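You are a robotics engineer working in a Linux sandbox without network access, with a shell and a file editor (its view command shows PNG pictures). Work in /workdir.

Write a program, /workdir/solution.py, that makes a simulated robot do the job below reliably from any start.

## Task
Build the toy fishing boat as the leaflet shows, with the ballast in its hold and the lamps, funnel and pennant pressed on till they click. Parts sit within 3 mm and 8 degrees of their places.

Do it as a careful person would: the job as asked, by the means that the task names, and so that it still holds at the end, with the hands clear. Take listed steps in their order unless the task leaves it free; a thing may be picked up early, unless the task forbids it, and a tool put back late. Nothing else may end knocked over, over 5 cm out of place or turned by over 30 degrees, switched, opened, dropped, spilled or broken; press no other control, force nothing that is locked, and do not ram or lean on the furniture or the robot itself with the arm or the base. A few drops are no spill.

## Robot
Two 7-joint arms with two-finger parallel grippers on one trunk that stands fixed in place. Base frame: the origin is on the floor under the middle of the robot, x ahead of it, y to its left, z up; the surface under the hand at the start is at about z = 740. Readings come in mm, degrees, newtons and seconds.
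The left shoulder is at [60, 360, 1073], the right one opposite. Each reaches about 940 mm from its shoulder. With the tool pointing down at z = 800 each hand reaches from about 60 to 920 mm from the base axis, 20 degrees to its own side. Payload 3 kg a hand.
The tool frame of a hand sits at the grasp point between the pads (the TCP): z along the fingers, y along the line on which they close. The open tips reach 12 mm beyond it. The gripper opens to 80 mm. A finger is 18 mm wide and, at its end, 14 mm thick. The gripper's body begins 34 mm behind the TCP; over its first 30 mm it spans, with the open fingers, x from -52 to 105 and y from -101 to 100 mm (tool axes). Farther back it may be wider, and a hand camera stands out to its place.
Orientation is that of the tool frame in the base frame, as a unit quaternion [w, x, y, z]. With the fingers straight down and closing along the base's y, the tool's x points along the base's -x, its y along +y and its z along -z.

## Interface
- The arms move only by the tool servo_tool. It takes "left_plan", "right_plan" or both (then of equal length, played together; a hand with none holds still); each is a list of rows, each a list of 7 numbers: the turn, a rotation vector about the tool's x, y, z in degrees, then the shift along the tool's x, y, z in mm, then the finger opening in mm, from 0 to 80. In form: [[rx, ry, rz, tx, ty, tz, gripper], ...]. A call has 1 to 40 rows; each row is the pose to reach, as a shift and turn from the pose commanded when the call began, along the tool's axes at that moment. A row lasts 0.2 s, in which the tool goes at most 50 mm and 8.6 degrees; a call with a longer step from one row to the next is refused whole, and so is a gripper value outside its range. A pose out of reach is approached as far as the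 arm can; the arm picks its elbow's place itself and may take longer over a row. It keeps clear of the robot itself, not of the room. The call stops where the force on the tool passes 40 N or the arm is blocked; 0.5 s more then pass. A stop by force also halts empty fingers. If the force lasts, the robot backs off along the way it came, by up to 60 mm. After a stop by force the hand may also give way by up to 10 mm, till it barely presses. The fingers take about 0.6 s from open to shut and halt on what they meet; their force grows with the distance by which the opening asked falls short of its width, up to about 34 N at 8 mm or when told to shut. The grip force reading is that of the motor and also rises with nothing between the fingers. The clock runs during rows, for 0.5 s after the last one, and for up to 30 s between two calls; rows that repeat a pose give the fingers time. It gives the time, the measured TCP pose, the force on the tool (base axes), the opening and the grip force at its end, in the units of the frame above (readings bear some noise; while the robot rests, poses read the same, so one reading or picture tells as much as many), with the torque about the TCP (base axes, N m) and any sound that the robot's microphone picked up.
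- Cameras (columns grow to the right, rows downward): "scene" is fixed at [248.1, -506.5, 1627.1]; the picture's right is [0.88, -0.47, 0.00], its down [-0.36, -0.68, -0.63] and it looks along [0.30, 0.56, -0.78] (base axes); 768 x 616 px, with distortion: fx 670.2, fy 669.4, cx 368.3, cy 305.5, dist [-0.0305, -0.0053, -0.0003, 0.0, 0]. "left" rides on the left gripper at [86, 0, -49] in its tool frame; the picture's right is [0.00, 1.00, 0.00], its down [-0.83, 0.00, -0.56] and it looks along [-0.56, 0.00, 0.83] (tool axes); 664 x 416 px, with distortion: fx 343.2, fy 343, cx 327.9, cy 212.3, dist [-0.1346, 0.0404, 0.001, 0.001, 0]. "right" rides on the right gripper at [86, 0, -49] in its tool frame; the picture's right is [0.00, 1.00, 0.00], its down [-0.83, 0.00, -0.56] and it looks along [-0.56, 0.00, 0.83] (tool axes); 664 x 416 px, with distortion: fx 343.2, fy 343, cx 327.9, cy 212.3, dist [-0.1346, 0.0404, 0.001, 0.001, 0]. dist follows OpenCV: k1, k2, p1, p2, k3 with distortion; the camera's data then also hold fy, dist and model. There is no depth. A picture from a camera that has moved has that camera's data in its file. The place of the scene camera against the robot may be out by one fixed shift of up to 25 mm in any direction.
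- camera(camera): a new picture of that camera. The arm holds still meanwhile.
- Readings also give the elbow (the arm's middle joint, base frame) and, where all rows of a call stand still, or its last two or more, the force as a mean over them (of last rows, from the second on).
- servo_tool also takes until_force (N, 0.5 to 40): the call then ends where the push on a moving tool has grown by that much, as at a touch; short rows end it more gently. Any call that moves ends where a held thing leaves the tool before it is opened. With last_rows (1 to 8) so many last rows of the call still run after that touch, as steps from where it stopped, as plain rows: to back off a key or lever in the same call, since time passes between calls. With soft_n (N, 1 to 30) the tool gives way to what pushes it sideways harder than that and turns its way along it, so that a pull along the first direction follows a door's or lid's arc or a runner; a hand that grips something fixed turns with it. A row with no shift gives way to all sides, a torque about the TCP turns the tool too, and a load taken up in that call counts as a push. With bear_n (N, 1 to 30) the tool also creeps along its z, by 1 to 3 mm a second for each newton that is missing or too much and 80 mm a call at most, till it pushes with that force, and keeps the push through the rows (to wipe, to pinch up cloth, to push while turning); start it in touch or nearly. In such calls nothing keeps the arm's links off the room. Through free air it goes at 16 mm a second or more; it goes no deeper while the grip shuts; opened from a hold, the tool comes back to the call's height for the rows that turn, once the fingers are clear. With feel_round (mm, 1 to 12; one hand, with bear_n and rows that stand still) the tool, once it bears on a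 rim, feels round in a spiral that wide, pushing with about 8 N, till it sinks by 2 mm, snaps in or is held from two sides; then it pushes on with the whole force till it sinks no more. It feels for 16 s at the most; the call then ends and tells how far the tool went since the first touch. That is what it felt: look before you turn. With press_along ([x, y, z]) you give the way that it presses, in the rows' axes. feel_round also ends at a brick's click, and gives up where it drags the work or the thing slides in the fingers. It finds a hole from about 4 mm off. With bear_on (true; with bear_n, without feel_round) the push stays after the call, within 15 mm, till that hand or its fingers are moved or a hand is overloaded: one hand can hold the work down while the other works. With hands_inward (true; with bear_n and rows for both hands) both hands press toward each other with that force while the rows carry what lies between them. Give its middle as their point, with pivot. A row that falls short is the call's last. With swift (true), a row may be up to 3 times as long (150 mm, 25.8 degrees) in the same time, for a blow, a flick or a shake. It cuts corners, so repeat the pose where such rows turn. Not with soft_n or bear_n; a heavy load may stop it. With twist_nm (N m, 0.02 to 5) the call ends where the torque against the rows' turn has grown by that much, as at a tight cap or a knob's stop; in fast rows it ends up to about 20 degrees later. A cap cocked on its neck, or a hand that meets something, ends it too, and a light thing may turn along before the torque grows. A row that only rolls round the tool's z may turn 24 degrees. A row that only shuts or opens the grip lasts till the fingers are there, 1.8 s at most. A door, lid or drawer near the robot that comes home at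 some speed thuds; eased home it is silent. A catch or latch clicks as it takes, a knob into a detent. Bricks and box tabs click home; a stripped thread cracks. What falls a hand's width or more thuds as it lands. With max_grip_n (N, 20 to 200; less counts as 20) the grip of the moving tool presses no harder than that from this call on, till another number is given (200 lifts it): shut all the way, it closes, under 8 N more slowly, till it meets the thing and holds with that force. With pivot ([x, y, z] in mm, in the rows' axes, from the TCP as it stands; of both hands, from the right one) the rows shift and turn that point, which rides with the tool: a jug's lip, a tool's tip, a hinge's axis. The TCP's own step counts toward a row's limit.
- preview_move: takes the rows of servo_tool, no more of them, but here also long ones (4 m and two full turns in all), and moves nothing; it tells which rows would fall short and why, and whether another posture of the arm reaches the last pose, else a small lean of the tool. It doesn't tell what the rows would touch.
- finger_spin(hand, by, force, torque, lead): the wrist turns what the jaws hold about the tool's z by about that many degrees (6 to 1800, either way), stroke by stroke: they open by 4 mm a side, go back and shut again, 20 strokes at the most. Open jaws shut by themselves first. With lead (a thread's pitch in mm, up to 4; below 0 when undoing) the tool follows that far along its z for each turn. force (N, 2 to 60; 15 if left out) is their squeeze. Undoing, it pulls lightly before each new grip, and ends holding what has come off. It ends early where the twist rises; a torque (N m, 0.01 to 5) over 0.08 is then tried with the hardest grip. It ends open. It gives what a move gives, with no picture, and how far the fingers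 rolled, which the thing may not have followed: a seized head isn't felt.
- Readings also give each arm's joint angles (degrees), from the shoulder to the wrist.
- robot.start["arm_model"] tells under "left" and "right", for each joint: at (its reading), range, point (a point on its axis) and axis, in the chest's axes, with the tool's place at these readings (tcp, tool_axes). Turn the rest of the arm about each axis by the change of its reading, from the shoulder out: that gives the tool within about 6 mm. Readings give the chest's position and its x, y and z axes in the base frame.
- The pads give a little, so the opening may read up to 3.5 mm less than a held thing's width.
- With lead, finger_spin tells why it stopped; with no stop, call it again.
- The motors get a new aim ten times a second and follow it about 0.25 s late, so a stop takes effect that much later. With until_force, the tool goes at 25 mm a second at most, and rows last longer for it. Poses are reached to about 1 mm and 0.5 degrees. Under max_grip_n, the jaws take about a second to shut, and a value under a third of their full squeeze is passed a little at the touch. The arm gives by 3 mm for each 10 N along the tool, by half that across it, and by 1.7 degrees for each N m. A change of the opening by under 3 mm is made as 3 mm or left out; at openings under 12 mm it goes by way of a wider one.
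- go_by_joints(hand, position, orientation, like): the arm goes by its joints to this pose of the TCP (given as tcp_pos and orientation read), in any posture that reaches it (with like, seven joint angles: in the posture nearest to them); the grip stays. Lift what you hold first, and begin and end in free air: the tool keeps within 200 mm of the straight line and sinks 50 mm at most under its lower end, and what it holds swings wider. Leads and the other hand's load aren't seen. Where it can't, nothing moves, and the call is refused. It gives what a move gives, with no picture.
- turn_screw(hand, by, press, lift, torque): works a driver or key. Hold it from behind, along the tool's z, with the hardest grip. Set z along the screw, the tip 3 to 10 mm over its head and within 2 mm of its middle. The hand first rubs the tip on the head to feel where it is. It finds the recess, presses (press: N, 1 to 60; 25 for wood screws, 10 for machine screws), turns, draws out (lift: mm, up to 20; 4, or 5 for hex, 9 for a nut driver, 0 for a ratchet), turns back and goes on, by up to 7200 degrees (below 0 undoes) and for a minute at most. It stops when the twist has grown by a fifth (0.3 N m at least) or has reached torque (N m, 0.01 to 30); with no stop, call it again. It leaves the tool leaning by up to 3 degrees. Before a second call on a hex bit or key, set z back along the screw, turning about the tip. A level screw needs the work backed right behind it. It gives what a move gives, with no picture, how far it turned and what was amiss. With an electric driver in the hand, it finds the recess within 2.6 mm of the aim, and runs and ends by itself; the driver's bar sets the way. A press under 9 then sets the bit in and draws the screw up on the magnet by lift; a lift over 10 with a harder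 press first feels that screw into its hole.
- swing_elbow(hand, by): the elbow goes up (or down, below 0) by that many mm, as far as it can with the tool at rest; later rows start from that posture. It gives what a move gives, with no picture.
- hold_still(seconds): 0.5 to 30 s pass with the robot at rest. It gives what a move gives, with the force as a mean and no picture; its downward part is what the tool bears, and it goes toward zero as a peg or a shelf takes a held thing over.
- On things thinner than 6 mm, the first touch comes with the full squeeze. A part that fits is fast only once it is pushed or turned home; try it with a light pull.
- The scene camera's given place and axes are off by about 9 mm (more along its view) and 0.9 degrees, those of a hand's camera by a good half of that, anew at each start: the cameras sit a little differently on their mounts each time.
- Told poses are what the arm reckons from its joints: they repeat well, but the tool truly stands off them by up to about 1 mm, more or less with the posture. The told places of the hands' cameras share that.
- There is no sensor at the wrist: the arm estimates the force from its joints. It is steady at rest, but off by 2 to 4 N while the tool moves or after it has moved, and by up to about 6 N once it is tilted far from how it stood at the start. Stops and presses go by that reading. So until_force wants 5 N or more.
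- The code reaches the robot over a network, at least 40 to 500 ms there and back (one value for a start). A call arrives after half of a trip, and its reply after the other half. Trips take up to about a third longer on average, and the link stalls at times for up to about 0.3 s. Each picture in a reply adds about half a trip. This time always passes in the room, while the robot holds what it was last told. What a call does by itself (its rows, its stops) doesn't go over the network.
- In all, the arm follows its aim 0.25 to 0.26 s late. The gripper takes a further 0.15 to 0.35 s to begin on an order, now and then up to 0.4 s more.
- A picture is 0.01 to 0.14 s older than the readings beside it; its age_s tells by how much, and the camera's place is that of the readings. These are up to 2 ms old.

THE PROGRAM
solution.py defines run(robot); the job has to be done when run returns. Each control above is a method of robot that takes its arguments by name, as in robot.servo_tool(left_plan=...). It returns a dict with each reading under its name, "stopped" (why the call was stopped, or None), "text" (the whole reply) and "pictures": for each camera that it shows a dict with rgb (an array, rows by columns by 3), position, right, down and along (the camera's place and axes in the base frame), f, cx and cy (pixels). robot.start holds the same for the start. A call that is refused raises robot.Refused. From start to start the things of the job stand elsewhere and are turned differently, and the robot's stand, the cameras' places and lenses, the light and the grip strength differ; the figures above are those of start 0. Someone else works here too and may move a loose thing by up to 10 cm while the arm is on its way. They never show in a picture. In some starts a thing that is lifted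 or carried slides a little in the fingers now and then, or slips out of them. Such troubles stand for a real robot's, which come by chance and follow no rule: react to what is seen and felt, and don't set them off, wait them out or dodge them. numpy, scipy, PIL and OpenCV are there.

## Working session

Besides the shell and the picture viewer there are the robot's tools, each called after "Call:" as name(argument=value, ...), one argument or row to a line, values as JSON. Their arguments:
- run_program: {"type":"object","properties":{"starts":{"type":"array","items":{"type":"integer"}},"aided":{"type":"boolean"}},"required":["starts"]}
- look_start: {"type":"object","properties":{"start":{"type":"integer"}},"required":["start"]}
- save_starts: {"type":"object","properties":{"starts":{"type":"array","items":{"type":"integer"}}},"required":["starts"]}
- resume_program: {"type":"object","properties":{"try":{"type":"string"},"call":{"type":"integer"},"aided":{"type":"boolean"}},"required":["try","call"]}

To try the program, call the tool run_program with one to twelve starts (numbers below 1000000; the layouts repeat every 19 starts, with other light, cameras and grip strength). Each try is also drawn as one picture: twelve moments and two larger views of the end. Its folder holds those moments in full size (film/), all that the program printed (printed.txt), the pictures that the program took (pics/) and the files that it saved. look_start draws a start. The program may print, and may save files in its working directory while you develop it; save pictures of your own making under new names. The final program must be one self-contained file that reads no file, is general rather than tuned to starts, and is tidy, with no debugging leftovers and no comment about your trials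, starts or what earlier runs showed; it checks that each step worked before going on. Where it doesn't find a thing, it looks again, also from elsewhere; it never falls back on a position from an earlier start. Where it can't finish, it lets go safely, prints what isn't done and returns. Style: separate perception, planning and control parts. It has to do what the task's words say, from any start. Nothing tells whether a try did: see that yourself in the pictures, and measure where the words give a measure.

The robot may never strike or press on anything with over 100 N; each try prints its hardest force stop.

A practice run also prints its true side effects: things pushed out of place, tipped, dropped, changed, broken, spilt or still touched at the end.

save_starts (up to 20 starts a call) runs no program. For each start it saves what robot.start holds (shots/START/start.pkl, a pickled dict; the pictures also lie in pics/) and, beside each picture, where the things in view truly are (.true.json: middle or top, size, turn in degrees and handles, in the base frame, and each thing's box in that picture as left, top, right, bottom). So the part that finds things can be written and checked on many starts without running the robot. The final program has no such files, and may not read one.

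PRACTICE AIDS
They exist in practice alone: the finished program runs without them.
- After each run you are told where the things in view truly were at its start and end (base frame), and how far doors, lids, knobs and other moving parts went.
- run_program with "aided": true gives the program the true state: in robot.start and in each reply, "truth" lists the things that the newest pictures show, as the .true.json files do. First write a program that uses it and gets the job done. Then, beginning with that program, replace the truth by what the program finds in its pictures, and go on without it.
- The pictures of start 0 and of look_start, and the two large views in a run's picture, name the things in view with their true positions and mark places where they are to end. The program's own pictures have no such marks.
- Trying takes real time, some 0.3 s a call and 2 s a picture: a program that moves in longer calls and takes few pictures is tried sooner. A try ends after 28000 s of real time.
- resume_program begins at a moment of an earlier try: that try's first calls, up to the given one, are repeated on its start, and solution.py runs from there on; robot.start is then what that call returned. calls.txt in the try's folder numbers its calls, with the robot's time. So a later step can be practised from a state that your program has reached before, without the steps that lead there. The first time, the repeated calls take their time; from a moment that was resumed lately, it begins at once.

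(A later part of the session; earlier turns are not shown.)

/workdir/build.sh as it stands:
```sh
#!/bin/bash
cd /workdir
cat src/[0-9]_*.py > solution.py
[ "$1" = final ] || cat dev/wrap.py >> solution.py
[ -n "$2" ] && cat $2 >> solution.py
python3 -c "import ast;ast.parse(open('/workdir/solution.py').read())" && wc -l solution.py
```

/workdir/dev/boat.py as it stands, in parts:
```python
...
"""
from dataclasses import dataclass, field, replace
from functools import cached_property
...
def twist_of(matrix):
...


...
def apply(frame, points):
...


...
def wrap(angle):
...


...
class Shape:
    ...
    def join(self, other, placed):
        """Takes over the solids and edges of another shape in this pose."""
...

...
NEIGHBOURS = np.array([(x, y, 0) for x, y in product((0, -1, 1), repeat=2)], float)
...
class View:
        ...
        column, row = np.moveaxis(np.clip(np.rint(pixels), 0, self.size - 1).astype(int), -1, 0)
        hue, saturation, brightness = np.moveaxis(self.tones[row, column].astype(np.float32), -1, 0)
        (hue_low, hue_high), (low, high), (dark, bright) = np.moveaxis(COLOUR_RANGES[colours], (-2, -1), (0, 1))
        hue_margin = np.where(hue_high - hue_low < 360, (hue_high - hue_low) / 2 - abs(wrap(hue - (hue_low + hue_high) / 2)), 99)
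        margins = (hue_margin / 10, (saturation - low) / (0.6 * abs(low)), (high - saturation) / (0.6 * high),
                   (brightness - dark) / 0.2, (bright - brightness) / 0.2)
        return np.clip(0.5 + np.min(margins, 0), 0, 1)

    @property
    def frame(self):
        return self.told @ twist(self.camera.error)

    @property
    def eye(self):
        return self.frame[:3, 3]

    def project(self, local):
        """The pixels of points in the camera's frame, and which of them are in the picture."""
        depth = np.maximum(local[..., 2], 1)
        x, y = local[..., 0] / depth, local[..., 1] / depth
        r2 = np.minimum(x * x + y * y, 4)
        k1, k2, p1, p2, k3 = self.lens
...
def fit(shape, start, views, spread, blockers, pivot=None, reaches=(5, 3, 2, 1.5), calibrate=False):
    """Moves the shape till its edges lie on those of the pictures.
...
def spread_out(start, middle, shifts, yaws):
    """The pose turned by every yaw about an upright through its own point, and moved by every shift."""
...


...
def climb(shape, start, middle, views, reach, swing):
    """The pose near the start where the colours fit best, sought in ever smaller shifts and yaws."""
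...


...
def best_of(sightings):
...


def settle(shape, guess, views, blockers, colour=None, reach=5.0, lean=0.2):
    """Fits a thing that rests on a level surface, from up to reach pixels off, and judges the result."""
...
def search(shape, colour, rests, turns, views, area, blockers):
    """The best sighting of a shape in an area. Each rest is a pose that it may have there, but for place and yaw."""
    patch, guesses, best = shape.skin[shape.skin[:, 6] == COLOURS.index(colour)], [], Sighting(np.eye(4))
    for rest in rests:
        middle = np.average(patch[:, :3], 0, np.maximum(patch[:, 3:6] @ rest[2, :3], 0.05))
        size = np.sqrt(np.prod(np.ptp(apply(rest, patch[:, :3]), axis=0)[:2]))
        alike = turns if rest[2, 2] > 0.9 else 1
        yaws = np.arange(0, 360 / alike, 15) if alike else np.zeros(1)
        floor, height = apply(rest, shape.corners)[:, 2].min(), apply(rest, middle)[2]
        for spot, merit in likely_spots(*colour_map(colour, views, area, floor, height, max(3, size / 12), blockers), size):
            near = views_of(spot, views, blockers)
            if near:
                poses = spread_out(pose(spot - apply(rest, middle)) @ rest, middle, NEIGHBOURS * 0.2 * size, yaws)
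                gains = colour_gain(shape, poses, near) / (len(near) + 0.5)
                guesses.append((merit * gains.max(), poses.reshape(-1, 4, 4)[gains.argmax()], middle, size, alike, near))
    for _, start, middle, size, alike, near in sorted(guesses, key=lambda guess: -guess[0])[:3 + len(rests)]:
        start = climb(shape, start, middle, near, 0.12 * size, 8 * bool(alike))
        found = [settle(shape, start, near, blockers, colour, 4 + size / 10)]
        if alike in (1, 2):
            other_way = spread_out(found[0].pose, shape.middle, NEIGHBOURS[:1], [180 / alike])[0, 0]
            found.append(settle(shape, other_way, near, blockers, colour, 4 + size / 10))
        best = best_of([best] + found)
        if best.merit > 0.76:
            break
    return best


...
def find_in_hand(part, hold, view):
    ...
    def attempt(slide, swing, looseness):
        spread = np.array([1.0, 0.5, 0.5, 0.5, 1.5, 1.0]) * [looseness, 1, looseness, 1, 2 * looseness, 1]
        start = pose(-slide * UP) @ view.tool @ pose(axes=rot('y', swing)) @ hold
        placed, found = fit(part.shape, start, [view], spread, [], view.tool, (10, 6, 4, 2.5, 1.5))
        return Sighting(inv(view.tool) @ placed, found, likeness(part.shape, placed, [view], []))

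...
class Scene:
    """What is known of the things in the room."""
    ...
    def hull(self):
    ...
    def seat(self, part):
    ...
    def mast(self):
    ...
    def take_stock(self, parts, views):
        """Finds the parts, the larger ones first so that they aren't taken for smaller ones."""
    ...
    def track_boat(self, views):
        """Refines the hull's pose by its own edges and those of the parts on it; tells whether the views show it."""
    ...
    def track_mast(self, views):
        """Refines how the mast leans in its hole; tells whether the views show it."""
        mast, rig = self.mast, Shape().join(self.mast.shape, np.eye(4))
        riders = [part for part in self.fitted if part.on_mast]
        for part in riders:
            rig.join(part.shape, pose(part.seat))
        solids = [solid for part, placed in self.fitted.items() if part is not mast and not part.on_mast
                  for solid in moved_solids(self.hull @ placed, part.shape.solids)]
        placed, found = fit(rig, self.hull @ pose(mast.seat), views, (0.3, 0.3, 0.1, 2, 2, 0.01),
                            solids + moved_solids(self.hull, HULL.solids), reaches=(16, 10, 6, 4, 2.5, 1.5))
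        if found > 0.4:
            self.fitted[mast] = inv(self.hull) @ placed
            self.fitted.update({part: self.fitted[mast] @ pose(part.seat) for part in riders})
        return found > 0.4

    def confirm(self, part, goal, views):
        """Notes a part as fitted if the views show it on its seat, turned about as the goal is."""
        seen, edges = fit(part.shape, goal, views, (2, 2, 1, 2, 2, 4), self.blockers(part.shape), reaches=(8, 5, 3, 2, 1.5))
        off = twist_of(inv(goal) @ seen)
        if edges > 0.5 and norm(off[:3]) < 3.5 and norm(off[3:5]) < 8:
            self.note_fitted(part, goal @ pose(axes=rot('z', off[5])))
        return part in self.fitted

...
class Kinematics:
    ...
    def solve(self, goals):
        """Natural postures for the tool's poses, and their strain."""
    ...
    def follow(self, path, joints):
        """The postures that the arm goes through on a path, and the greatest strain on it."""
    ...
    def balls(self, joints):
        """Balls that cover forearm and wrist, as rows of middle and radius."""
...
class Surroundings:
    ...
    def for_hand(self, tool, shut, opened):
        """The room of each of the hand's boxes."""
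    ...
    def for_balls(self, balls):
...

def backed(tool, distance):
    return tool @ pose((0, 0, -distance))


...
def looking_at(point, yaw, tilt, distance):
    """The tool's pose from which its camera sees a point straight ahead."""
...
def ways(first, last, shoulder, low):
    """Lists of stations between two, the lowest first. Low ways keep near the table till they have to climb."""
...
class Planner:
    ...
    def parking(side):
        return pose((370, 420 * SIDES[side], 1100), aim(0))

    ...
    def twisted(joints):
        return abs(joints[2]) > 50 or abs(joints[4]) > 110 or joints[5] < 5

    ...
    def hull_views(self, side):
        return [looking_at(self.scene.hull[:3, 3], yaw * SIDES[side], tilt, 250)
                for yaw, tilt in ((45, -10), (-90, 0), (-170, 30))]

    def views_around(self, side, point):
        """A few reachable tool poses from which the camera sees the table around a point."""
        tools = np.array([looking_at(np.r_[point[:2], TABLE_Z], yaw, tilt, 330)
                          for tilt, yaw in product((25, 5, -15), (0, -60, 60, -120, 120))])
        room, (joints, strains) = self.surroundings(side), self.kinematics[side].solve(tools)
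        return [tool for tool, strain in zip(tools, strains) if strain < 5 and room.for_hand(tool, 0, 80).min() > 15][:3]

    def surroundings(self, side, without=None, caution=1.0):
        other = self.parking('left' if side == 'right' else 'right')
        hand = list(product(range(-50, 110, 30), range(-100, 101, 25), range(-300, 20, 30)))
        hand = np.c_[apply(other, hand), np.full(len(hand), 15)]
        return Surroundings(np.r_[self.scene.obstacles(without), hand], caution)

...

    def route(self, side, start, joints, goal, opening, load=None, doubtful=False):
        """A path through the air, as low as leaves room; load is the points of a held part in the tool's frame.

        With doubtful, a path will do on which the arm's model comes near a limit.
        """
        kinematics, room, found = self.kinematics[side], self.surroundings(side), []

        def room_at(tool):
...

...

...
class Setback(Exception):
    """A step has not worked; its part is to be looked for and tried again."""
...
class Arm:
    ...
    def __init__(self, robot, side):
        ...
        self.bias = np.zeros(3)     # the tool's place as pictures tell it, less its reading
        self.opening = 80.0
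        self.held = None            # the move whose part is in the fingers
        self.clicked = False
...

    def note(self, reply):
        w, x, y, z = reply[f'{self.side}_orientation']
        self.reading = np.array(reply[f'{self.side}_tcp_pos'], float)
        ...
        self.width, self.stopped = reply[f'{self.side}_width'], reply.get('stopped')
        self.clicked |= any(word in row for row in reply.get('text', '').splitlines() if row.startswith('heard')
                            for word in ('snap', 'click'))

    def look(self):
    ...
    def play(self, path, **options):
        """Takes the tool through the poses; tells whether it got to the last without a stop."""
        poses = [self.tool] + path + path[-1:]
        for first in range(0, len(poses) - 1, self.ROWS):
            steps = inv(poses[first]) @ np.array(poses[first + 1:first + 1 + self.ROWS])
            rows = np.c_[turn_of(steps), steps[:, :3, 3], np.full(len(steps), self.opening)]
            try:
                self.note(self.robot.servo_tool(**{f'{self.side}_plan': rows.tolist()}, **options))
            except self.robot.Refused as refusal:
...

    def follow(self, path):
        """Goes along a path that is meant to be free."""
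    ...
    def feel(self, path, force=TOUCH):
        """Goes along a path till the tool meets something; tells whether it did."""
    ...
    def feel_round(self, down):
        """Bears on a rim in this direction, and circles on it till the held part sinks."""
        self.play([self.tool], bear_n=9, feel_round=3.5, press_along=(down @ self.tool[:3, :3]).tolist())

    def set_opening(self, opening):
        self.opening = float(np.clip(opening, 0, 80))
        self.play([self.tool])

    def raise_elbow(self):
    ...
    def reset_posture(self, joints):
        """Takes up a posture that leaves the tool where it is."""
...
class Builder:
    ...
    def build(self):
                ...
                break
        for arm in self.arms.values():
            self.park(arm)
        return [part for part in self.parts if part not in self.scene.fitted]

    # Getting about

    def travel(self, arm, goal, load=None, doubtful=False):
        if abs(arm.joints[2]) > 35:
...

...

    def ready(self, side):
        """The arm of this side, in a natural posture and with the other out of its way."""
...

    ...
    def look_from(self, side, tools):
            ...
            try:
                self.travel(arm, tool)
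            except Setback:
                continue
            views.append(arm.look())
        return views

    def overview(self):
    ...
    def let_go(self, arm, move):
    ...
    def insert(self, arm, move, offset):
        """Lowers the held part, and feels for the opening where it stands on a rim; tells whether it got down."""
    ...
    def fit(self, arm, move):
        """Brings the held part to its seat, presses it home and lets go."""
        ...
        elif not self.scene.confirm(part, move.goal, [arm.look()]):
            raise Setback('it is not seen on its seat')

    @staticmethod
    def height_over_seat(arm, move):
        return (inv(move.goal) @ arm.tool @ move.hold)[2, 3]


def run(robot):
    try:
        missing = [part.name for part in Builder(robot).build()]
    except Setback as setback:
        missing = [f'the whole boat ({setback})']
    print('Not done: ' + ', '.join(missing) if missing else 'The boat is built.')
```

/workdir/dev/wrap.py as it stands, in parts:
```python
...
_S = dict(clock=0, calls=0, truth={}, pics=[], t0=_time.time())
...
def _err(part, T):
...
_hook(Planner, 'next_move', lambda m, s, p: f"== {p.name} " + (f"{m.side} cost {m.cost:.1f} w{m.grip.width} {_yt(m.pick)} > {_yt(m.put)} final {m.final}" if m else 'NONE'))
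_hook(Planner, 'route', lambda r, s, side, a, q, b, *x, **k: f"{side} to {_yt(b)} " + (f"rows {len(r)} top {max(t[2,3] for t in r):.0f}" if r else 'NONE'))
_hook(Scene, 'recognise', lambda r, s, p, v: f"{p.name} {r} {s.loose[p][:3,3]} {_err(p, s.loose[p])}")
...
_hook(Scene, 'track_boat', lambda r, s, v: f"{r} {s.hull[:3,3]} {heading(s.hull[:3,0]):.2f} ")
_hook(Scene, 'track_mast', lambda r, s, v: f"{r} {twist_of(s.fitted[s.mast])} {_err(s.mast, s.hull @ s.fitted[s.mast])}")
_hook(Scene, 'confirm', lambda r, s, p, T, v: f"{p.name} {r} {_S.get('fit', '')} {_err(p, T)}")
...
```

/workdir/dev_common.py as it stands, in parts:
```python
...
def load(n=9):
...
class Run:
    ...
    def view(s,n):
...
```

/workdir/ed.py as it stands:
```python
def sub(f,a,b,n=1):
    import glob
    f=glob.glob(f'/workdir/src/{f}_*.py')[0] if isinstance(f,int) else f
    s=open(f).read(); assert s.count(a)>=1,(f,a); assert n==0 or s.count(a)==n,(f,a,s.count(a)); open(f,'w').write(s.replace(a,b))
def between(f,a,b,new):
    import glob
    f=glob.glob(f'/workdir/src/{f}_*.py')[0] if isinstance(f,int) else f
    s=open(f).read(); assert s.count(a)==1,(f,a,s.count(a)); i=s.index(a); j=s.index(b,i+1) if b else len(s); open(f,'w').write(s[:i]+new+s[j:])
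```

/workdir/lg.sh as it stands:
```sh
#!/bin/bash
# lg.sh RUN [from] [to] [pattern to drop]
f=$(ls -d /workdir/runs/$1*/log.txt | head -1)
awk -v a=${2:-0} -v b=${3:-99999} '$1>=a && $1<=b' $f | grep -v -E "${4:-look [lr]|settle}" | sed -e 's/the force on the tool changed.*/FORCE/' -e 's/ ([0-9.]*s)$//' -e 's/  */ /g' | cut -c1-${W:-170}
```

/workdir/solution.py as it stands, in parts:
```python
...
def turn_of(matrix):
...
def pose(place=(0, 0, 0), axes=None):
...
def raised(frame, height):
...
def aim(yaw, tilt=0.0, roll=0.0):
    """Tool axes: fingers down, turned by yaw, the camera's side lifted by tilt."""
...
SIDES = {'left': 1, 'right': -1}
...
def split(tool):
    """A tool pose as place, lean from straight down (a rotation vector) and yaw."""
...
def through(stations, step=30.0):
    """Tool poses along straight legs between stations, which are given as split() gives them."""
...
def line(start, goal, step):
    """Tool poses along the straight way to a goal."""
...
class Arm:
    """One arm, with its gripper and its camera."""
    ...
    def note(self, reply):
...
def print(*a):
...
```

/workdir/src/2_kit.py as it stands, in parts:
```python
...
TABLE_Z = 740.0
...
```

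```bash
cd /workdir && ./lg.sh 023 343 372 | cut -c1-150
```

```text
 343 779.9 confirm mast True e0.73 off [-0.16 0.26 -0.18 0.12 -0.43 0.21] ERR [ 0.69 -0.48 0.19] tilt 0/0 yaw -86.0/-45
 343 779.9 next_move == lookout tub left cost 0.4 w24 [ 454.2 -151.1 753.7] y-150 t0 > [610.7 -25.5 878.7] y150 t0 final True
 343 779.9 route right to [ 370. -420. 1100.] y-0 t0 rows 23 top 1100
 344 785.9 servo r 24 [368.4, -419.5, 1100.1] F [-1.1, 0.3, -0.1] w 25.9 q [ 32 -55 -35 152 -28 79 16] el -515
 344 785.9 route left to [ 454.2 -151.1 858.7] y-150 t0 rows 31 top 1100
 345 791.3 servo l 24 [454.4, -152.8, 1046.2] F [0.3, 0.3, 2.9] w 37.9 q [ 44 19 10 98 -3 64 -95] el 227
 346 793.5 servo l 8 [454.6, -151.8, 858.4] F [-0.2, -1.1, 2.3] w 37.9 q [ 46 33 7 105 -6 42 -94] el 180
 347 793.5 recognise lookout tub True [ 453.77 -148.84 739.96] ERR [ 0.77 1.16 -0.04] tilt 0/0 yaw -123.0/-2
 348 795.0 servo l 4 [453.4, -149.5, 788.7] F [-0.3, -0.3, 2.6] w 37.9 q [ 46 40 7 104 -7 36 -94] el 161
 349 795.0 recognise lookout tub True [ 453.34 -149.03 739.01] ERR [ 0.35 0.97 -0.99] tilt 0/0 yaw -123.0/-1
 350 798.8 servo l 15 7.0 [453.6, -150.4, 752.9] F [-0.3, -0.7, 2.0] w 37.9 q [ 47 45 5 103 -6 33 -95] el 148
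 351 800.3 servo l 2 [453.6, -150.4, 752.9] F [-0.6, -0.8, 2.0] w 21.8 q [ 47 45 5 103 -6 33 -95] el 148
 352 801.9 servo l 5 [452.9, -150.1, 773.1] F [-0.4, -0.3, 2.3] w 21.8 q [ 47 42 5 104 -6 34 -95] el 155
 352 801.9 route left to [610.7 -25.5 926.6] y150 t0 rows 22 top 927
 353 807.2 servo l 23 [611.1, -25.8, 927.3] F [0.0, -0.1, 1.3] w 21.8 q [ 19 32 18 97 -12 53 -168] el 259
 354 807.2 find_in_hand lookout tub e0.64 c0.36 change [-0.07 -0.05 0.05] [ 0.02 -0.77 -0. ] ERR [ 0.73 1.02 -0.37] tilt 0/1 yaw 174.0/-60
 354 807.2 track_boat True [610.25 99.68 796.9 ] -90.04 
 354 807.2 track_mast True [124. 0.01 -28. -0.4 0.03 0. ] ERR [ 0.6 0.65 -0.09] tilt 0/0 yaw -86.0/-90
 355 808.8 servo l 3 [609.4, -24.9, 909.5] F [-0.4, -1.1, 2.7] w 21.8 q [ 19 33 18 99 -12 50 -168] el 258
 356 808.8 find_in_hand lookout tub e0.68 c0.34 change [-0.02 0.23 -0.16] [ 0.02 1.7 -0.01] ERR [-0.34 0.57 -1.1 ] tilt 1/2 yaw 174.0/-60
 356 808.8 track_boat True [610.09 99.89 796.77] -90.03 
 356 808.8 track_mast True [124. 0. -28. -0.51 0.14 0. ] ERR [ 0.58 0.74 -0.23] tilt 0/1 yaw -86.0/-90
 357 811.8 servo l 24 7.0 [612.5, -26.0, 903.8] F [-1.4, 0.0, 4.0] w 21.8 q [ 19 35 18 95 -13 54 -168] el 254 stopped in row 9 (left hand): FORCE
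 357 811.8 insert lookout tub False [ 1.64 -1. 25.44]
 358 812.9 servo l 3 [611.8, -25.5, 908.3] F [-1.2, -1.0, 1.8] w 21.8 q [ 19 34 18 96 -12 54 -168] el 254
 359 812.9 find_in_hand lookout tub e0.42 c0.53 change [-0.78 -0.13 8.76] [ 0.02 -1.72 -0. ] ERR [-0.46 0.99 -9.77] tilt 2/4 yaw 173.0/-60
 359 812.9 track_boat True [610.08 100.02 796.84] -90.01 
 359 812.9 track_mast True [124.05 -0.03 -28. -0.64 0.11 0. ] ERR [ 0.72 0.85 -0.16] tilt 0/1 yaw -86.0/-90
 360 817.9 servo l 24 7.0 [611.6, -26.2, 903.9] F [-0.6, 0.6, 2.6] w 21.8 q [ 19 34 18 98 -13 50 -168] el 258 stopped in row 19 (left hand): FORCE
 360 817.9 insert lookout tub False [ 0.64 -0.86 16.96]
 361 819.4 servo l 5 [611.8, -25.2, 917.4] F [-0.7, -0.2, 2.3] w 21.8 q [ 18 32 19 98 -13 51 -168] el 259
 362 819.4 find_in_hand lookout tub e0.67 c0.37 change [-0.12 -0.1 0.05] [ 0.03 -0.76 -0. ] ERR [ 0.34 0.26 -0.44] tilt 1/0 yaw 173.0/-60
 362 819.4 track_boat True [610.1 99.8 796.76] -90.04 
 362 819.4 track_mast True [124.02 -0.02 -28. -0.55 0.18 0. ] ERR [ 0.59 0.59 -0.23] tilt 0/1 yaw -86.0/-90
 363 823.3 servo l 24 7.0 [612.0, -26.1, 903.9] F [-1.1, -1.1, 3.4] w 21.8 q [ 19 34 19 98 -13 50 -168] el 257 stopped in row 14 (left hand): FORCE
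 363 823.3 insert lookout tub False [ 1.48 -1.08 25.3 ]
 364 824.5 servo l 3 [610.7, -25.6, 909.1] F [0.0, -0.5, 1.8] w 21.8 q [ 18 33 19 98 -13 51 -168] el 258
 365 824.5 find_in_hand lookout tub e0.65 c0.33 change [ 0. 0.19 -0.17] [ 0.05 1.68 -0.01] ERR [-0.33 -0.06 -0.41] tilt 0/2 yaw 173.0/-60
 365 824.5 track_boat True [610.07 99.82 796.77] -90.04 
 365 824.5 track_mast True [124. 0. -28. -0.6 0.22 0. ] ERR [ 0.62 0.59 -0.22] tilt 0/1 yaw -86.0/-90
 366 827.2 servo l 24 7.0 [613.1, -25.6, 903.9] F [-0.8, -0.6, 3.7] w 21.8 q [ 19 35 19 95 -13 54 -168] el 255 stopped in row 9 (left hand): FORCE
 366 827.2 insert lookout tub False [ 1.79 -0.34 25.62]
 367 828.3 servo l 3 [612.3, -25.1, 908.3] F [-0.8, -0.9, 2.7] w 21.8 q [ 19 35 19 95 -13 54 -168] el 256
 368 828.3 find_in_hand lookout tub e0.48 c0.46 change [-2.44 -0.47 6.47] [ 0.04 -11.53 -0.01] ERR [-0.54 1.88 -7.06] tilt 2/14 yaw 173.0/-61
 368 828.3 track_boat True [610.08 99.97 796.79] -90.01 
 368 828.3 track_mast True [124.02 -0.01 -28. -0.7 0.15 0. ] ERR [ 0.8 0.8 -0.2] tilt 0/1 yaw -86.0/-90
 369 833.5 servo l 24 7.0 [609.4, -24.2, 904.5] F [0.4, -0.5, 3.3] w 21.8 q [ 18 30 18 108 -16 34 -164] el 266 stopped in row 21 (left hand): FORCE
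 369 833.5 insert lookout tub False [-0.22 0.59 19.34]
 370 834.8 servo l 4 [609.5, -24.0, 915.8] F [-0.5, -1.2, 1.8] w 21.8 q [ 17 28 19 108 -16 35 -165] el 269
 371 834.8 find_in_hand lookout tub e0.63 c0.41 change [-0.06 -0.04 -0.14] [ 0.02 1.9 -0.02] ERR [-0.32 0.2 -0.71] tilt 11/13 yaw 174.0/-61
 371 834.8 track_boat True [610.07 99.79 796.83] -90.04 
 371 834.8 track_mast True [123.99 0.01 -28. -0.42 0.14 0. ] ERR [ 0.45 0.65 -0.16] tilt 0/0 yaw -86.0/-90
 372 840.8 servo l 24 7.0 [610.2, -26.3, 885.4] F [-0.5, -1.8, 2.2] w 21.8 q [ 18 37 19 96 -14 53 -167] el 255
```

```bash
cd /workdir && cat > dev/exp5.py <<'EOF'

def run(robot):
    np.set_printoptions(suppress=True, linewidth=200, precision=1, floatmode='fixed')
    rng = np.random.default_rng(1)
    for side, place, yaw, tilt in (('right', (611, -25, 960), 60, 12), ('right', (660, -70, 960), -30, 0), ('left', (611, 20, 960), 150, 0), ('left', (660, 100, 960), -20, 0)):
        arm = Arm(robot, side)
        arm.note(robot.hold_still(seconds=0.5))
        if not hasattr(run, side): setattr(run, side, arm.tool.copy())
        cmd = getattr(run, side)
        def go(path, **o):
            nonlocal cmd
            for i in range(0, len(path), 30):
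                p = path[i:i + 30]
                p = p + p[-1:] * o.get('rep', 1)
                steps = inv(cmd) @ np.array(p)
                rows = np.c_[turn_of(steps), steps[:, :3, 3], np.full(len(steps), 30)]
                arm.note(robot.servo_tool(**{side + '_plan': rows.tolist()}, **({'until_force': 7} if o.get('uf') else {})))
                cmd = p[-1]
            setattr(run, side, cmd)
            return str((arm.tool[:3, 3] - cmd[:3, 3]).round(1))
        G = pose(place, aim(yaw, tilt))
        go(through([split(cmd), split(raised(G, 100)), split(raised(G, 40))]))
        print(side, place, yaw)
        for rep in range(3):
            o = ['fast', go(line(cmd, raised(G, 22), 25)), go(line(cmd, raised(G, 5), 12))]
            o += ['slow'] + [go(line(cmd, raised(G, z), 1.5), uf=1) for z in (1, -3, -7)]
            o += ['up', go(line(cmd, raised(G, 5), 4))]
            o += ['slow'] + [go(line(cmd, raised(G, z), 1.5), uf=1) for z in (0, -5)]
            print(*o)
            o = ['side']
            for k in range(4):
                d = np.r_[rng.choice([-1, 0, 1], 2) * 0.7, -7 - 3 * k]
                o += [str(d[:2]), go(line(cmd, pose(d) @ G, 1.5), uf=1)]
            print(*o)
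            go(line(cmd, pose((rng.normal() * 30, rng.normal() * 30, 40)) @ G, 25))
        go(through([split(cmd), split(raised(G, 120)), split(pose((420, 430 * SIDES[side], 1100), aim(0)))]))
EOF
cat src/[0-9]_*.py dev/exp5.py > solution.py
```

```text
(no output)
```

Call:
run_program(
  starts=[0],
  aided=true,
)

```text
start 0: the program ran to its end; ended at 246 s after 168 calls; force stops 0; side effects: none; picture: runs/024_start0/film.png
truly, at the start (base frame, mm): ballast weight middle [717.0, -320.0, 750.0], turned 56.0 degrees; hatch cover middle [543.0, -148.0, 751.0], turned 68.0 degrees; deck house middle [468.0, 300.0, 752.0], turned 79.0 degrees; wheelhouse middle [679.0, 399.0, 753.0], turned 76.0 degrees; wheelhouse roof middle [468.0, 108.0, 744.0], turned -25.0 degrees; net drum middle [700.0, 325.0, 755.0], turned 121.0 degrees; toy lifebuoy middle [784.0, 209.0, 745.0], turned 125.0 degrees; mast middle [660.0, -197.0, 809.0], turned -61.0 degrees; lookout tub middle [453.0, -150.0, 747.0], turned -123.0 degrees; roof lamp middle [381.0, 26.0, 747.0], turned 42.0 degrees; port lamp middle [576.0, -337.0, 747.0], turned 30.0 degrees; starboard lamp middle [738.0, -99.0, 747.0], turned 138.0 degrees; ship funnel middle [805.0, 288.0, 752.0], turned 45.0 degrees; pennant middle [576.0, -271.0, 745.0], turned 109.0 degrees; toy hull middle [610.0, 100.0, 809.0], turned -90.0 degrees; mast block middle [660.0, -197.0, 754.0], turned -61.0 degrees
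truly, at the end (base frame, mm): ballast weight middle [717.0, -320.0, 750.0], turned 56.0 degrees; hatch cover middle [543.0, -148.0, 751.0], turned 68.0 degrees; deck house middle [468.0, 300.0, 752.0], turned 79.0 degrees; wheelhouse middle [679.0, 399.0, 753.0], turned 76.0 degrees; wheelhouse roof middle [468.0, 108.0, 744.0], turned -25.0 degrees; net drum middle [700.0, 325.0, 755.0], turned 121.0 degrees; toy lifebuoy middle [784.0, 209.0, 745.0], turned 125.0 degrees; mast middle [660.0, -197.0, 809.0], turned -61.0 degrees; lookout tub middle [453.0, -150.0, 747.0], turned -123.0 degrees; roof lamp middle [381.0, 26.0, 747.0], turned 42.0 degrees; port lamp middle [576.0, -337.0, 747.0], turned 30.0 degrees; starboard lamp middle [738.0, -99.0, 747.0], turned 138.0 degrees; ship funnel middle [805.0, 288.0, 752.0], turned 45.0 degrees; pennant middle [576.0, -271.0, 745.0], turned 109.0 degrees
 up [ 0.1 -0.8  0.5] slow [ 0.1 -0.6 -0.2] [ 0.0 -0.4 -0.3]
side [ 0.7 -0.7] [-0.3 -1.3  0.4] [ 0.0 -0.7] [-0.4 -0.8  0.5] [-0.7  0.7] [-0.1 -0.6  0.0] [-0.7 -0.7] [-0.4  0.0  0.1]
fast [ 0.2 -1.1  0.0] [-0.4 -0.2  0.1] slow [-0.1 -1.0  0.2] [-0.2 -0.9  0.1] [-0.4 -0.9  0.2] up [ 0.0 -0.9  0.1] slow [-0.1 -0.7 -0.2] [-0.3 -1.0  0.6]
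side [0.7 0.7] [-0.4 -0.5  0.5] [-0.7  0.7] [-0.3 -1.1  0.0] [-0.7  0.0] [ 0.5 -0.7  0.2] [ 0.7 -0.7] [ 0.0 -0.4  0.2]
fast [-0.1 -1.2  0.0] [-0.4 -0.8 -0.1] slow [-0.2 -0.7  0.0] [-0.3 -0.7  0.0] [-0.1 -0.6  0.5] up [-0.3 -0.7  0.5] slow [-0.2 -0.3  0.0] [-0.3 -0.5  0.1]
side [-0.7 -0.7] [ 0.0 -0.4 -0.2] [0.0 0.0] [ 0.3 -1.4  0.3] [0.0 0.7] [-0.3 -0.7 -0.1] [0.0 0.0] [ 0.4 -1.2  0.3]
left (611, 20, 960) 150
fast [-16.0  40.8  57.9] [-16.3  41.1  57.3] slow [-16.2  41.0  57.7] [-16.6  41.0  57.8] [-16.7  40.6  57.8] up [-16.6  41.0  57.5] slow [-16.5  40.7  57.3] [-16.5  40.7  57.4]
side [0.7 0.0] [-16.3  40.4  58.0] [0.7 0.0] [-16.2  40.1  58.0] [ 0.0 -0.7] [-16.3  41.1  57.5] [0.0 0.0] [-16.6  40.9  57.4]
fast [-16.4  40.6  57.5] [-16.5  40.5  57.6] slow [-16.3  40.6  57.7] [-16.3  40.7  57.6] [-16.2  40.6  57.5] up [-16.5  40.8  57.4] slow [-16.6  40.5  57.4] [-16.5  40.6  58.1]
side [ 0.7 -0.7] [-17.0  40.5  57.5] [0.0 0.7] [-16.1  40.6  57.6] [0.0 0.0] [-16.7  40.5  58.0] [0.7 0.0] [-16.5  41.0  57.8]
fast [-16.8  46.2  39.4] [-17.0  46.1  39.4] slow [-16.6  46.2  39.6] [-16.7  46.1  39.3] [-16.3  46.1  39.6] up [-16.6  46.4  39.5] slow [-16.7  46.1  39.8] [-16.7  45.9  39.0]
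side [0.0 0.7] [-16.1  46.5  39.0] [-0.7  0.7] [-16.5  46.6  40.1] [0.7 0.7] [-16.8  46.1  39.7] [ 0.7 -0.7] [-17.4  46.6  39.6]
left (660, 100, 960) -20
fast [ 1.7 32.2 17.6] [ 1.4 33.7 17.3] slow [ 1.4 33.2 17.4] [ 1.2 33.2 17.7] [ 1.3 33.1 17.1] up [ 1.3 33.1 17.2] slow [ 1.2 33.3 17.2] [ 1.2 33.0 17.8]
side [ 0.0 -0.7] [ 1.3 33.4 17.7] [-0.7  0.7] [ 1.7 33.3 17.3] [0.7 0.7] [ 1.3 32.9 17.7] [0.7 0.7] [ 1.4 32.9 17.8]
fast [ 1.4 32.8 17.4] [ 1.4 33.0 17.0] slow [ 1.4 32.8 17.4] [ 1.2 32.7 17.8] [ 1.5 33.0 17.8] up [ 1.4 33.3 17.7] slow [ 1.6 33.3 17.9] [ 1.6 33.0 17.3]
side [ 0.7 -0.7] [ 1.4 33.0 17.0] [0.7 0.0] [ 1.7 33.2 17.3] [-0.7  0.7] [ 1.5 33.3 18.0] [0.0 0.7] [ 1.8 33.5 17.4]
fast [ 1.4 32.4 17.8] [ 1.5 33.0 17.3] slow [ 1.6 33.2 17.3] [ 1.5 33.3 17.5] [ 1.5 32.9 17.8] up [ 1.8 33.3 17.7] slow [ 1.7 33.3 17.8] [ 1.5 33.1 18.0]
side [0.7 0.0] [ 1.0 33.0 17.6] [0.7 0.7] [ 1.8 33.2 17.5] [0.7 0.7] [ 1.7 32.9 17.8] [ 0.7 -0.7] [ 1.1 33.1 17.6]
```

```bash
cd /workdir && head -14 runs/024_start0/printed.txt
```

```text
right (611, -25, 960) 60
fast [-0.2  0.3  0.0] [ 0.0 -0.3  0.4] slow [ 0.1 -0.2 -0.1] [ 0.2  0.0 -0.3] [ 0.1 -0.1  0.4] up [-0.3 -0.4 -0.1] slow [ 0.2 -0.1  0.3] [-0.1  0.2  0.4]
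side [0.0 0.0] [-0.3 -0.3 -0.1] [0.7 0.7] [-0.2 -0.2 -0.1] [-0.7 -0.7] [-0.1 -0.4 -0.3] [0.7 0.7] [-0.3 -0.2  0.0]
fast [ 0.4 -0.4  0.2] [ 0.4 -0.2  0.2] slow [ 0.2 -0.2 -0.1] [ 0.0 -0.1 -0.2] [ 0.2 -0.3  0.3] up [ 0.4 -0.3  0.4] slow [ 0.1 -0.3 -0.3] [-0.1 -0.4 -0.4]
side [-0.7  0.7] [-0.2 -0.5  0.5] [-0.7  0.0] [-0.4 -1.0  0.0] [0.0 0.0] [-0.5 -0.3  0.3] [-0.7 -0.7] [-0.1 -0.5  0.4]
fast [-0.5 -0.8  0.2] [-0.5 -0.6  0.4] slow [-0.5 -0.4  0.0] [-0.2 -0.5  0.4] [-0.2 -0.3  0.2] up [-0.3 -0.5  0.2] slow [ 0.2 -0.1  0.4] [ 0.0 -0.6  0.5]
side [ 0.7 -0.7] [-0.2 -1.3  0.0] [0.0 0.7] [-0.1 -1.0  0.6] [-0.7 -0.7] [ 0.0 -0.8 -0.2] [-0.7  0.0] [-0.2 -1.3  0.0]
right (660, -70, 960) -30
fast [-0.1 -0.7  0.1] [-0.4 -0.6  0.0] slow [ 0.1 -0.6  0.2] [-0.2 -0.4 -0.3] [-0.3 -0.7  0.1] up [ 0.1 -0.8  0.5] slow [ 0.1 -0.6 -0.2] [ 0.0 -0.4 -0.3]
side [ 0.7 -0.7] [-0.3 -1.3  0.4] [ 0.0 -0.7] [-0.4 -0.8  0.5] [-0.7  0.7] [-0.1 -0.6  0.0] [-0.7 -0.7] [-0.4  0.0  0.1]
fast [ 0.2 -1.1  0.0] [-0.4 -0.2  0.1] slow [-0.1 -1.0  0.2] [-0.2 -0.9  0.1] [-0.4 -0.9  0.2] up [ 0.0 -0.9  0.1] slow [-0.1 -0.7 -0.2] [-0.3 -1.0  0.6]
side [0.7 0.7] [-0.4 -0.5  0.5] [-0.7  0.7] [-0.3 -1.1  0.0] [-0.7  0.0] [ 0.5 -0.7  0.2] [ 0.7 -0.7] [ 0.0 -0.4  0.2]
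fast [-0.1 -1.2  0.0] [-0.4 -0.8 -0.1] slow [-0.2 -0.7  0.0] [-0.3 -0.7  0.0] [-0.1 -0.6  0.5] up [-0.3 -0.7  0.5] slow [-0.2 -0.3  0.0] [-0.3 -0.5  0.1]
side [-0.7 -0.7] [ 0.0 -0.4 -0.2] [0.0 0.0] [ 0.3 -1.4  0.3] [0.0 0.7] [-0.3 -0.7 -0.1] [0.0 0.0] [ 0.4 -1.2  0.3]
```

```bash
cd /workdir && cat > /tmp/e1.py <<'EOF'
import sys; sys.path.insert(0,'/workdir')
from ed import *
# control: commanded pose
sub(5,"""        self.opening = 80.0
        self.held = None ""","""        self.lag = np.zeros(3)      # the place that it is commanded to, less that where it is
        self.opening = 80.0
        self.held = None """)
sub(5,"""    def note(self, reply):
        w, x, y, z""","""    @property
    def commanded(self):
        return pose(self.lag) @ self.tool

    def note(self, reply, aimed=None):
        w, x, y, z""")
sub(5,"""        self.clicked |= any(""","""        short = np.zeros(3) if aimed is None or self.stopped else (aimed - self.tool)[:3, 3]
        self.lag = 0.7 * short * (norm(short) < 2)
        self.clicked |= any(""")
sub(5,"""        poses = [self.tool] + path + path[-1:]
        for first in range(0, len(poses) - 1, self.ROWS):
            steps = inv(poses[first]) @ np.array(poses[first + 1:first + 1 + self.ROWS])
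""","""        poses = [self.commanded] + path + path[-1:]
        for first in range(0, len(poses) - 1, self.ROWS):
            goals = np.array(poses[first + 1:first + 1 + self.ROWS])
            steps = inv(poses[first]) @ goals
""")
sub(5,"rows.tolist()}, **options))","rows.tolist()}, **options), goals[-1])")
sub(5,"self.play([self.tool], bear_n","self.play([self.commanded], bear_n")
sub(5,"self.play([self.tool])","self.play([self.commanded])")
# planning: posture
sub(4,"""def backed(tool, distance):""","""def elbow_swing(joints):
    \"\"\"How far the elbow is swung out of the upright plane through shoulder and wrist, as a sine.\"\"\"
    return abs(np.sin(np.radians(joints[..., 1])) * np.sin(np.radians(joints[..., 2])))


def backed(tool, distance):""")
sub(4,"pose((370, 420 * SIDES[side], 1100), aim(0))","pose((420, 430 * SIDES[side], 1100), aim(0))")
sub(4,"return abs(joints[2]) > 50 or abs(joints[4]) > 110","return elbow_swing(joints) > 0.2 or abs(joints[2]) > 50 or abs(joints[4]) > 110")
between(4,"    def route(self, side",None,'''    def route(self, side, start, joints, goal, opening, load=None):
        """A path through the air, as low as leaves room, and whether the arm's posture stays easy on it.

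        load is the points of a held part in the tool's frame.
        """
        kinematics, room, found = self.kinematics[side], self.surroundings(side), []

        def room_at(tool):
            least = room.for_hand(tool, 0, opening).min()
            return least if load is None else min(least, room.for_balls(np.c_[apply(tool, load), np.zeros(len(load))]))

        wanted = min(18 if load is None else 11, room_at(start) - 1, room_at(goal) - 1)
        first, last = split(start), split(goal)
        short_way = wrap(last[6] - first[6])
        for winding in (short_way, short_way - 360 * np.sign(short_way)):
            last[6] = first[6] + winding
            for stations in ways(first, last, kinematics.points[0], low=load is not None):
                path = through(stations) or [goal]
                postures, strain = kinematics.follow(path, joints)
                if not kinematics.limits[0, 6] < postures[-1, 6] < kinematics.limits[1, 6]:
                    break
                least = min([room.for_balls(kinematics.balls(postures))] + [room_at(tool) for tool in path])
                easy = strain < np.inf and elbow_swing(postures).max() < 0.42
                if least >= wanted and easy:
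                    return path, True
                if least > min(wanted, 3):
                    found.append((strain < np.inf, min(least, wanted), path, easy))
        return max(found, key=lambda option: option[:2])[2:] if found else (None, False)
''')
between(6,"    def travel(self","    def ready(",'''    def travel(self, arm, goal, load=None):
        """Takes the hand through the air. Where its posture would get awkward, the arm stops to raise its elbow."""
        for stops_left in (2, 1, 0):
            if elbow_swing(arm.joints) > (0.25 if stops_left == 2 else 0.1):
                arm.raise_elbow()
            path, easy = self.planner.route(arm.side, arm.tool, arm.joints, goal, max(arm.opening, arm.width), load)
            if path is None:
                raise Setback('there is no free way')
            if easy or not stops_left or len(path) < 6:
                return arm.follow(path)
            arm.follow(path[:len(path) // 2])

    def park(self, arm):
        parking = self.planner.parking(arm.side)
        if norm(arm.tool[:3, 3] - parking[:3, 3]) > 20:
            self.travel(arm, parking)
        if self.planner.twisted(arm.joints):
            arm.reset_posture(self.planner.kinematics[arm.side].solve(parking[None])[0][0])

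''')
sub(6,"""        for arm in self.arms.values():
            self.park(arm)
        return [part""","""        for arm in self.arms.values():
            with suppress(Setback):
                self.park(arm)
        return [part""")
sub(1,"from dataclasses","from contextlib import suppress\nfrom dataclasses")
sub(6,"""            try:
                self.travel(arm, tool)
            except Setback:
                continue
            views.append(arm.look())
""","""            with suppress(Setback):
                self.travel(arm, tool)
                views.append(arm.look())
""")
sub(4,"""        return [looking_at(self.scene.hull[:3, 3], yaw * SIDES[side], tilt, 250)
                for yaw, tilt in ((45, -10), (-90, 0), (-170, 30))]
""","""        return self.reachable(side, [looking_at(self.scene.hull[:3, 3], yaw * SIDES[side], tilt, 250)
                                     for yaw, tilt in ((45, -10), (-90, 0), (-170, 30))], np.inf)
""")
between(4,"    def views_around(","    def surroundings(",'''    def views_around(self, side, point):
        """A few tool poses from which the camera sees the table around a point."""
        return self.reachable(side, [looking_at(np.r_[point[:2], TABLE_Z], yaw, tilt, 330)
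                                     for tilt, yaw in product((25, 5, -15), (0, -60, 60, -120, 120))], 5)[:3]

    def reachable(self, side, tools, most_strain):
        room, strains = self.surroundings(side), self.kinematics[side].solve(np.array(tools))[1]
        return [tool for tool, strain in zip(tools, strains) if strain < most_strain and room.for_hand(tool, 0, 80).min() > 15]

''')
# pennant trim
sub(3,"""        placed, found = fit(rig, self.hull @ pose(mast.seat), views, (0.3, 0.3, 0.1, 2, 2, 0.01),
""","""        spin = 10 if any(part.turns for part in riders) else 0.01
        placed, found = fit(rig, self.hull @ pose(mast.seat), views, (0.3, 0.3, 0.1, 2, 2, spin),
""")
sub(3,'"""Refines how the mast leans in its hole; tells','"""Refines how the mast leans and is turned in its hole; tells')
sub(3,"if edges > 0.5 and norm(off[:3])","if edges > 0.4 and norm(off[:3])")
sub(6,"""            raise Setback('it is not seen on its seat')
""","""            raise Setback('it is not seen on its seat')
        if part.on_mast and part.turns:
            self.trim(arm, move)

    def trim(self, arm, move):
        \"\"\"Sets the mast right by the pennant on it, till it is upright and the flag points to the bow.\"\"\"
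        scene, part = self.scene, move.part
        for _ in range(4):
            views = [arm.look()]
            scene.track_boat(views), scene.track_mast(views)
            move = replace(move, start=scene.seat(part), goal=scene.hull @ pose(scene.mast.seat) @ pose(part.seat))
            off = twist_of(inv(move.goal) @ move.start)
            if norm(off[:2]) < 1.8 and abs(off[5]) < 3.5:
                return
            arm.move(backed(move.pick, 45), 10)
            if not arm.feel(line(arm.tool, move.pick, 3)):
                arm.set_opening(0)
                arm.feel(line(arm.tool, move.put, 1))
            self.let_go(arm, move)
""")
# search: second start
sub(3,"""        start = climb(shape, start, middle, near, 0.12 * size, 8 * bool(alike))
        found = [settle(shape, start, near, blockers, colour, 4 + size / 10)]
        if alike in (1, 2):
            other_way = spread_out(found[0].pose, shape.middle, NEIGHBOURS[:1], [180 / alike])[0, 0]
""","""        climbed = climb(shape, start, middle, near, 0.12 * size, 8 * bool(alike))
        found = [settle(shape, climbed, near, blockers, colour, 4 + size / 10)]
        if 0.15 < found[0].merit < 0.65:
            found.append(settle(shape, pose(spot - apply(climbed, middle)) @ climbed, near, blockers, colour, 8 + size / 5))
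        if alike in (1, 2):
            other_way = spread_out(best_of(found).pose, shape.middle, NEIGHBOURS[:1], [180 / alike])[0, 0]
""")
sub(3,"gains.argmax()], middle, size, alike, near))","gains.argmax()], spot, middle, size, alike, near))")
sub(3,"for _, start, middle, size, alike, near in","for _, start, spot, middle, size, alike, near in")
sub(3,"spread = np.array([1.0, 0.5, 0.5, 0.5, 1.5, 1.0]) * [looseness, 1, looseness, 1, 2 * looseness, 1]","spread = (looseness, 0.5, looseness / 2, 0.3, looseness ** 2, 1.0)")
sub('dev/wrap.py','''(f"rows {len(r)} top {max(t[2,3] for t in r):.0f}" if r else 'NONE')''','''(f"rows {len(r[0])} top {max(t[2,3] for t in r[0]):.0f} {'' if r[1] else 'AWKWARD'}" if r[0] else 'NONE')''')
sub('dev/wrap.py','''{twist_of(s.fitted[s.mast])} {_err(s.mast, s.hull @ s.fitted[s.mast])}"''','''{twist_of(s.fitted[s.mast])} {_S.get('fit', '')[:5]} {_err(s.mast, s.hull @ s.fitted[s.mast])} " + ''.join(_err(p, s.hull @ T) for p, T in s.fitted.items() if p.name == 'pennant')''')
EOF
python3 /tmp/e1.py && ./build.sh && cat > t11.py <<'EOF'
from dev_common import *
B=load(); R=Run(B,sys.argv[1]); calls=list(R.P)[:14]; print(calls)
V=[R.view(c) for c in calls]; last=R.scene(list(R.P)[14]); sc=B.Scene(); sc.fixed={k:v for k,v in last.fixed.items() if k is not B.BLOCK}
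t=time.time(); K=list(R.K.values()); sc.take_stock(K,V); print(time.time()-t)
for p in K: print(p.name, sc.loose[p][:3,3] if p in sc.loose else None)
EOF
python3 t11.py 023
```

```text
1903 solution.py
[3, 5, 7, 9, 12, 14, 16, 18, 20, 22, 24, 28, 30, 33]
22.43396282196045
ballast [ 718.04 -320.9   739.81]
starboard lamp [ 745.37 -104.74  747.33]
port lamp [ 568.16 -343.48  747.11]
hatch cover [ 543.48 -149.2   739.25]
net drum [699.92 324.42 740.23]
lifebuoy [784.85 209.02 739.44]
deck house [468.8  299.79 739.78]
funnel [791.84 273.96 751.54]
wheelhouse [679.85 399.36 739.8 ]
roof [468.82 108.3  739.99]
roof lamp [374.08  18.82 746.84]
mast [ 660.72 -197.65  747.76]
lookout tub [ 454.17 -151.07  740.4 ]
pennant [ 565.35 -289.44  749.5 ]
```

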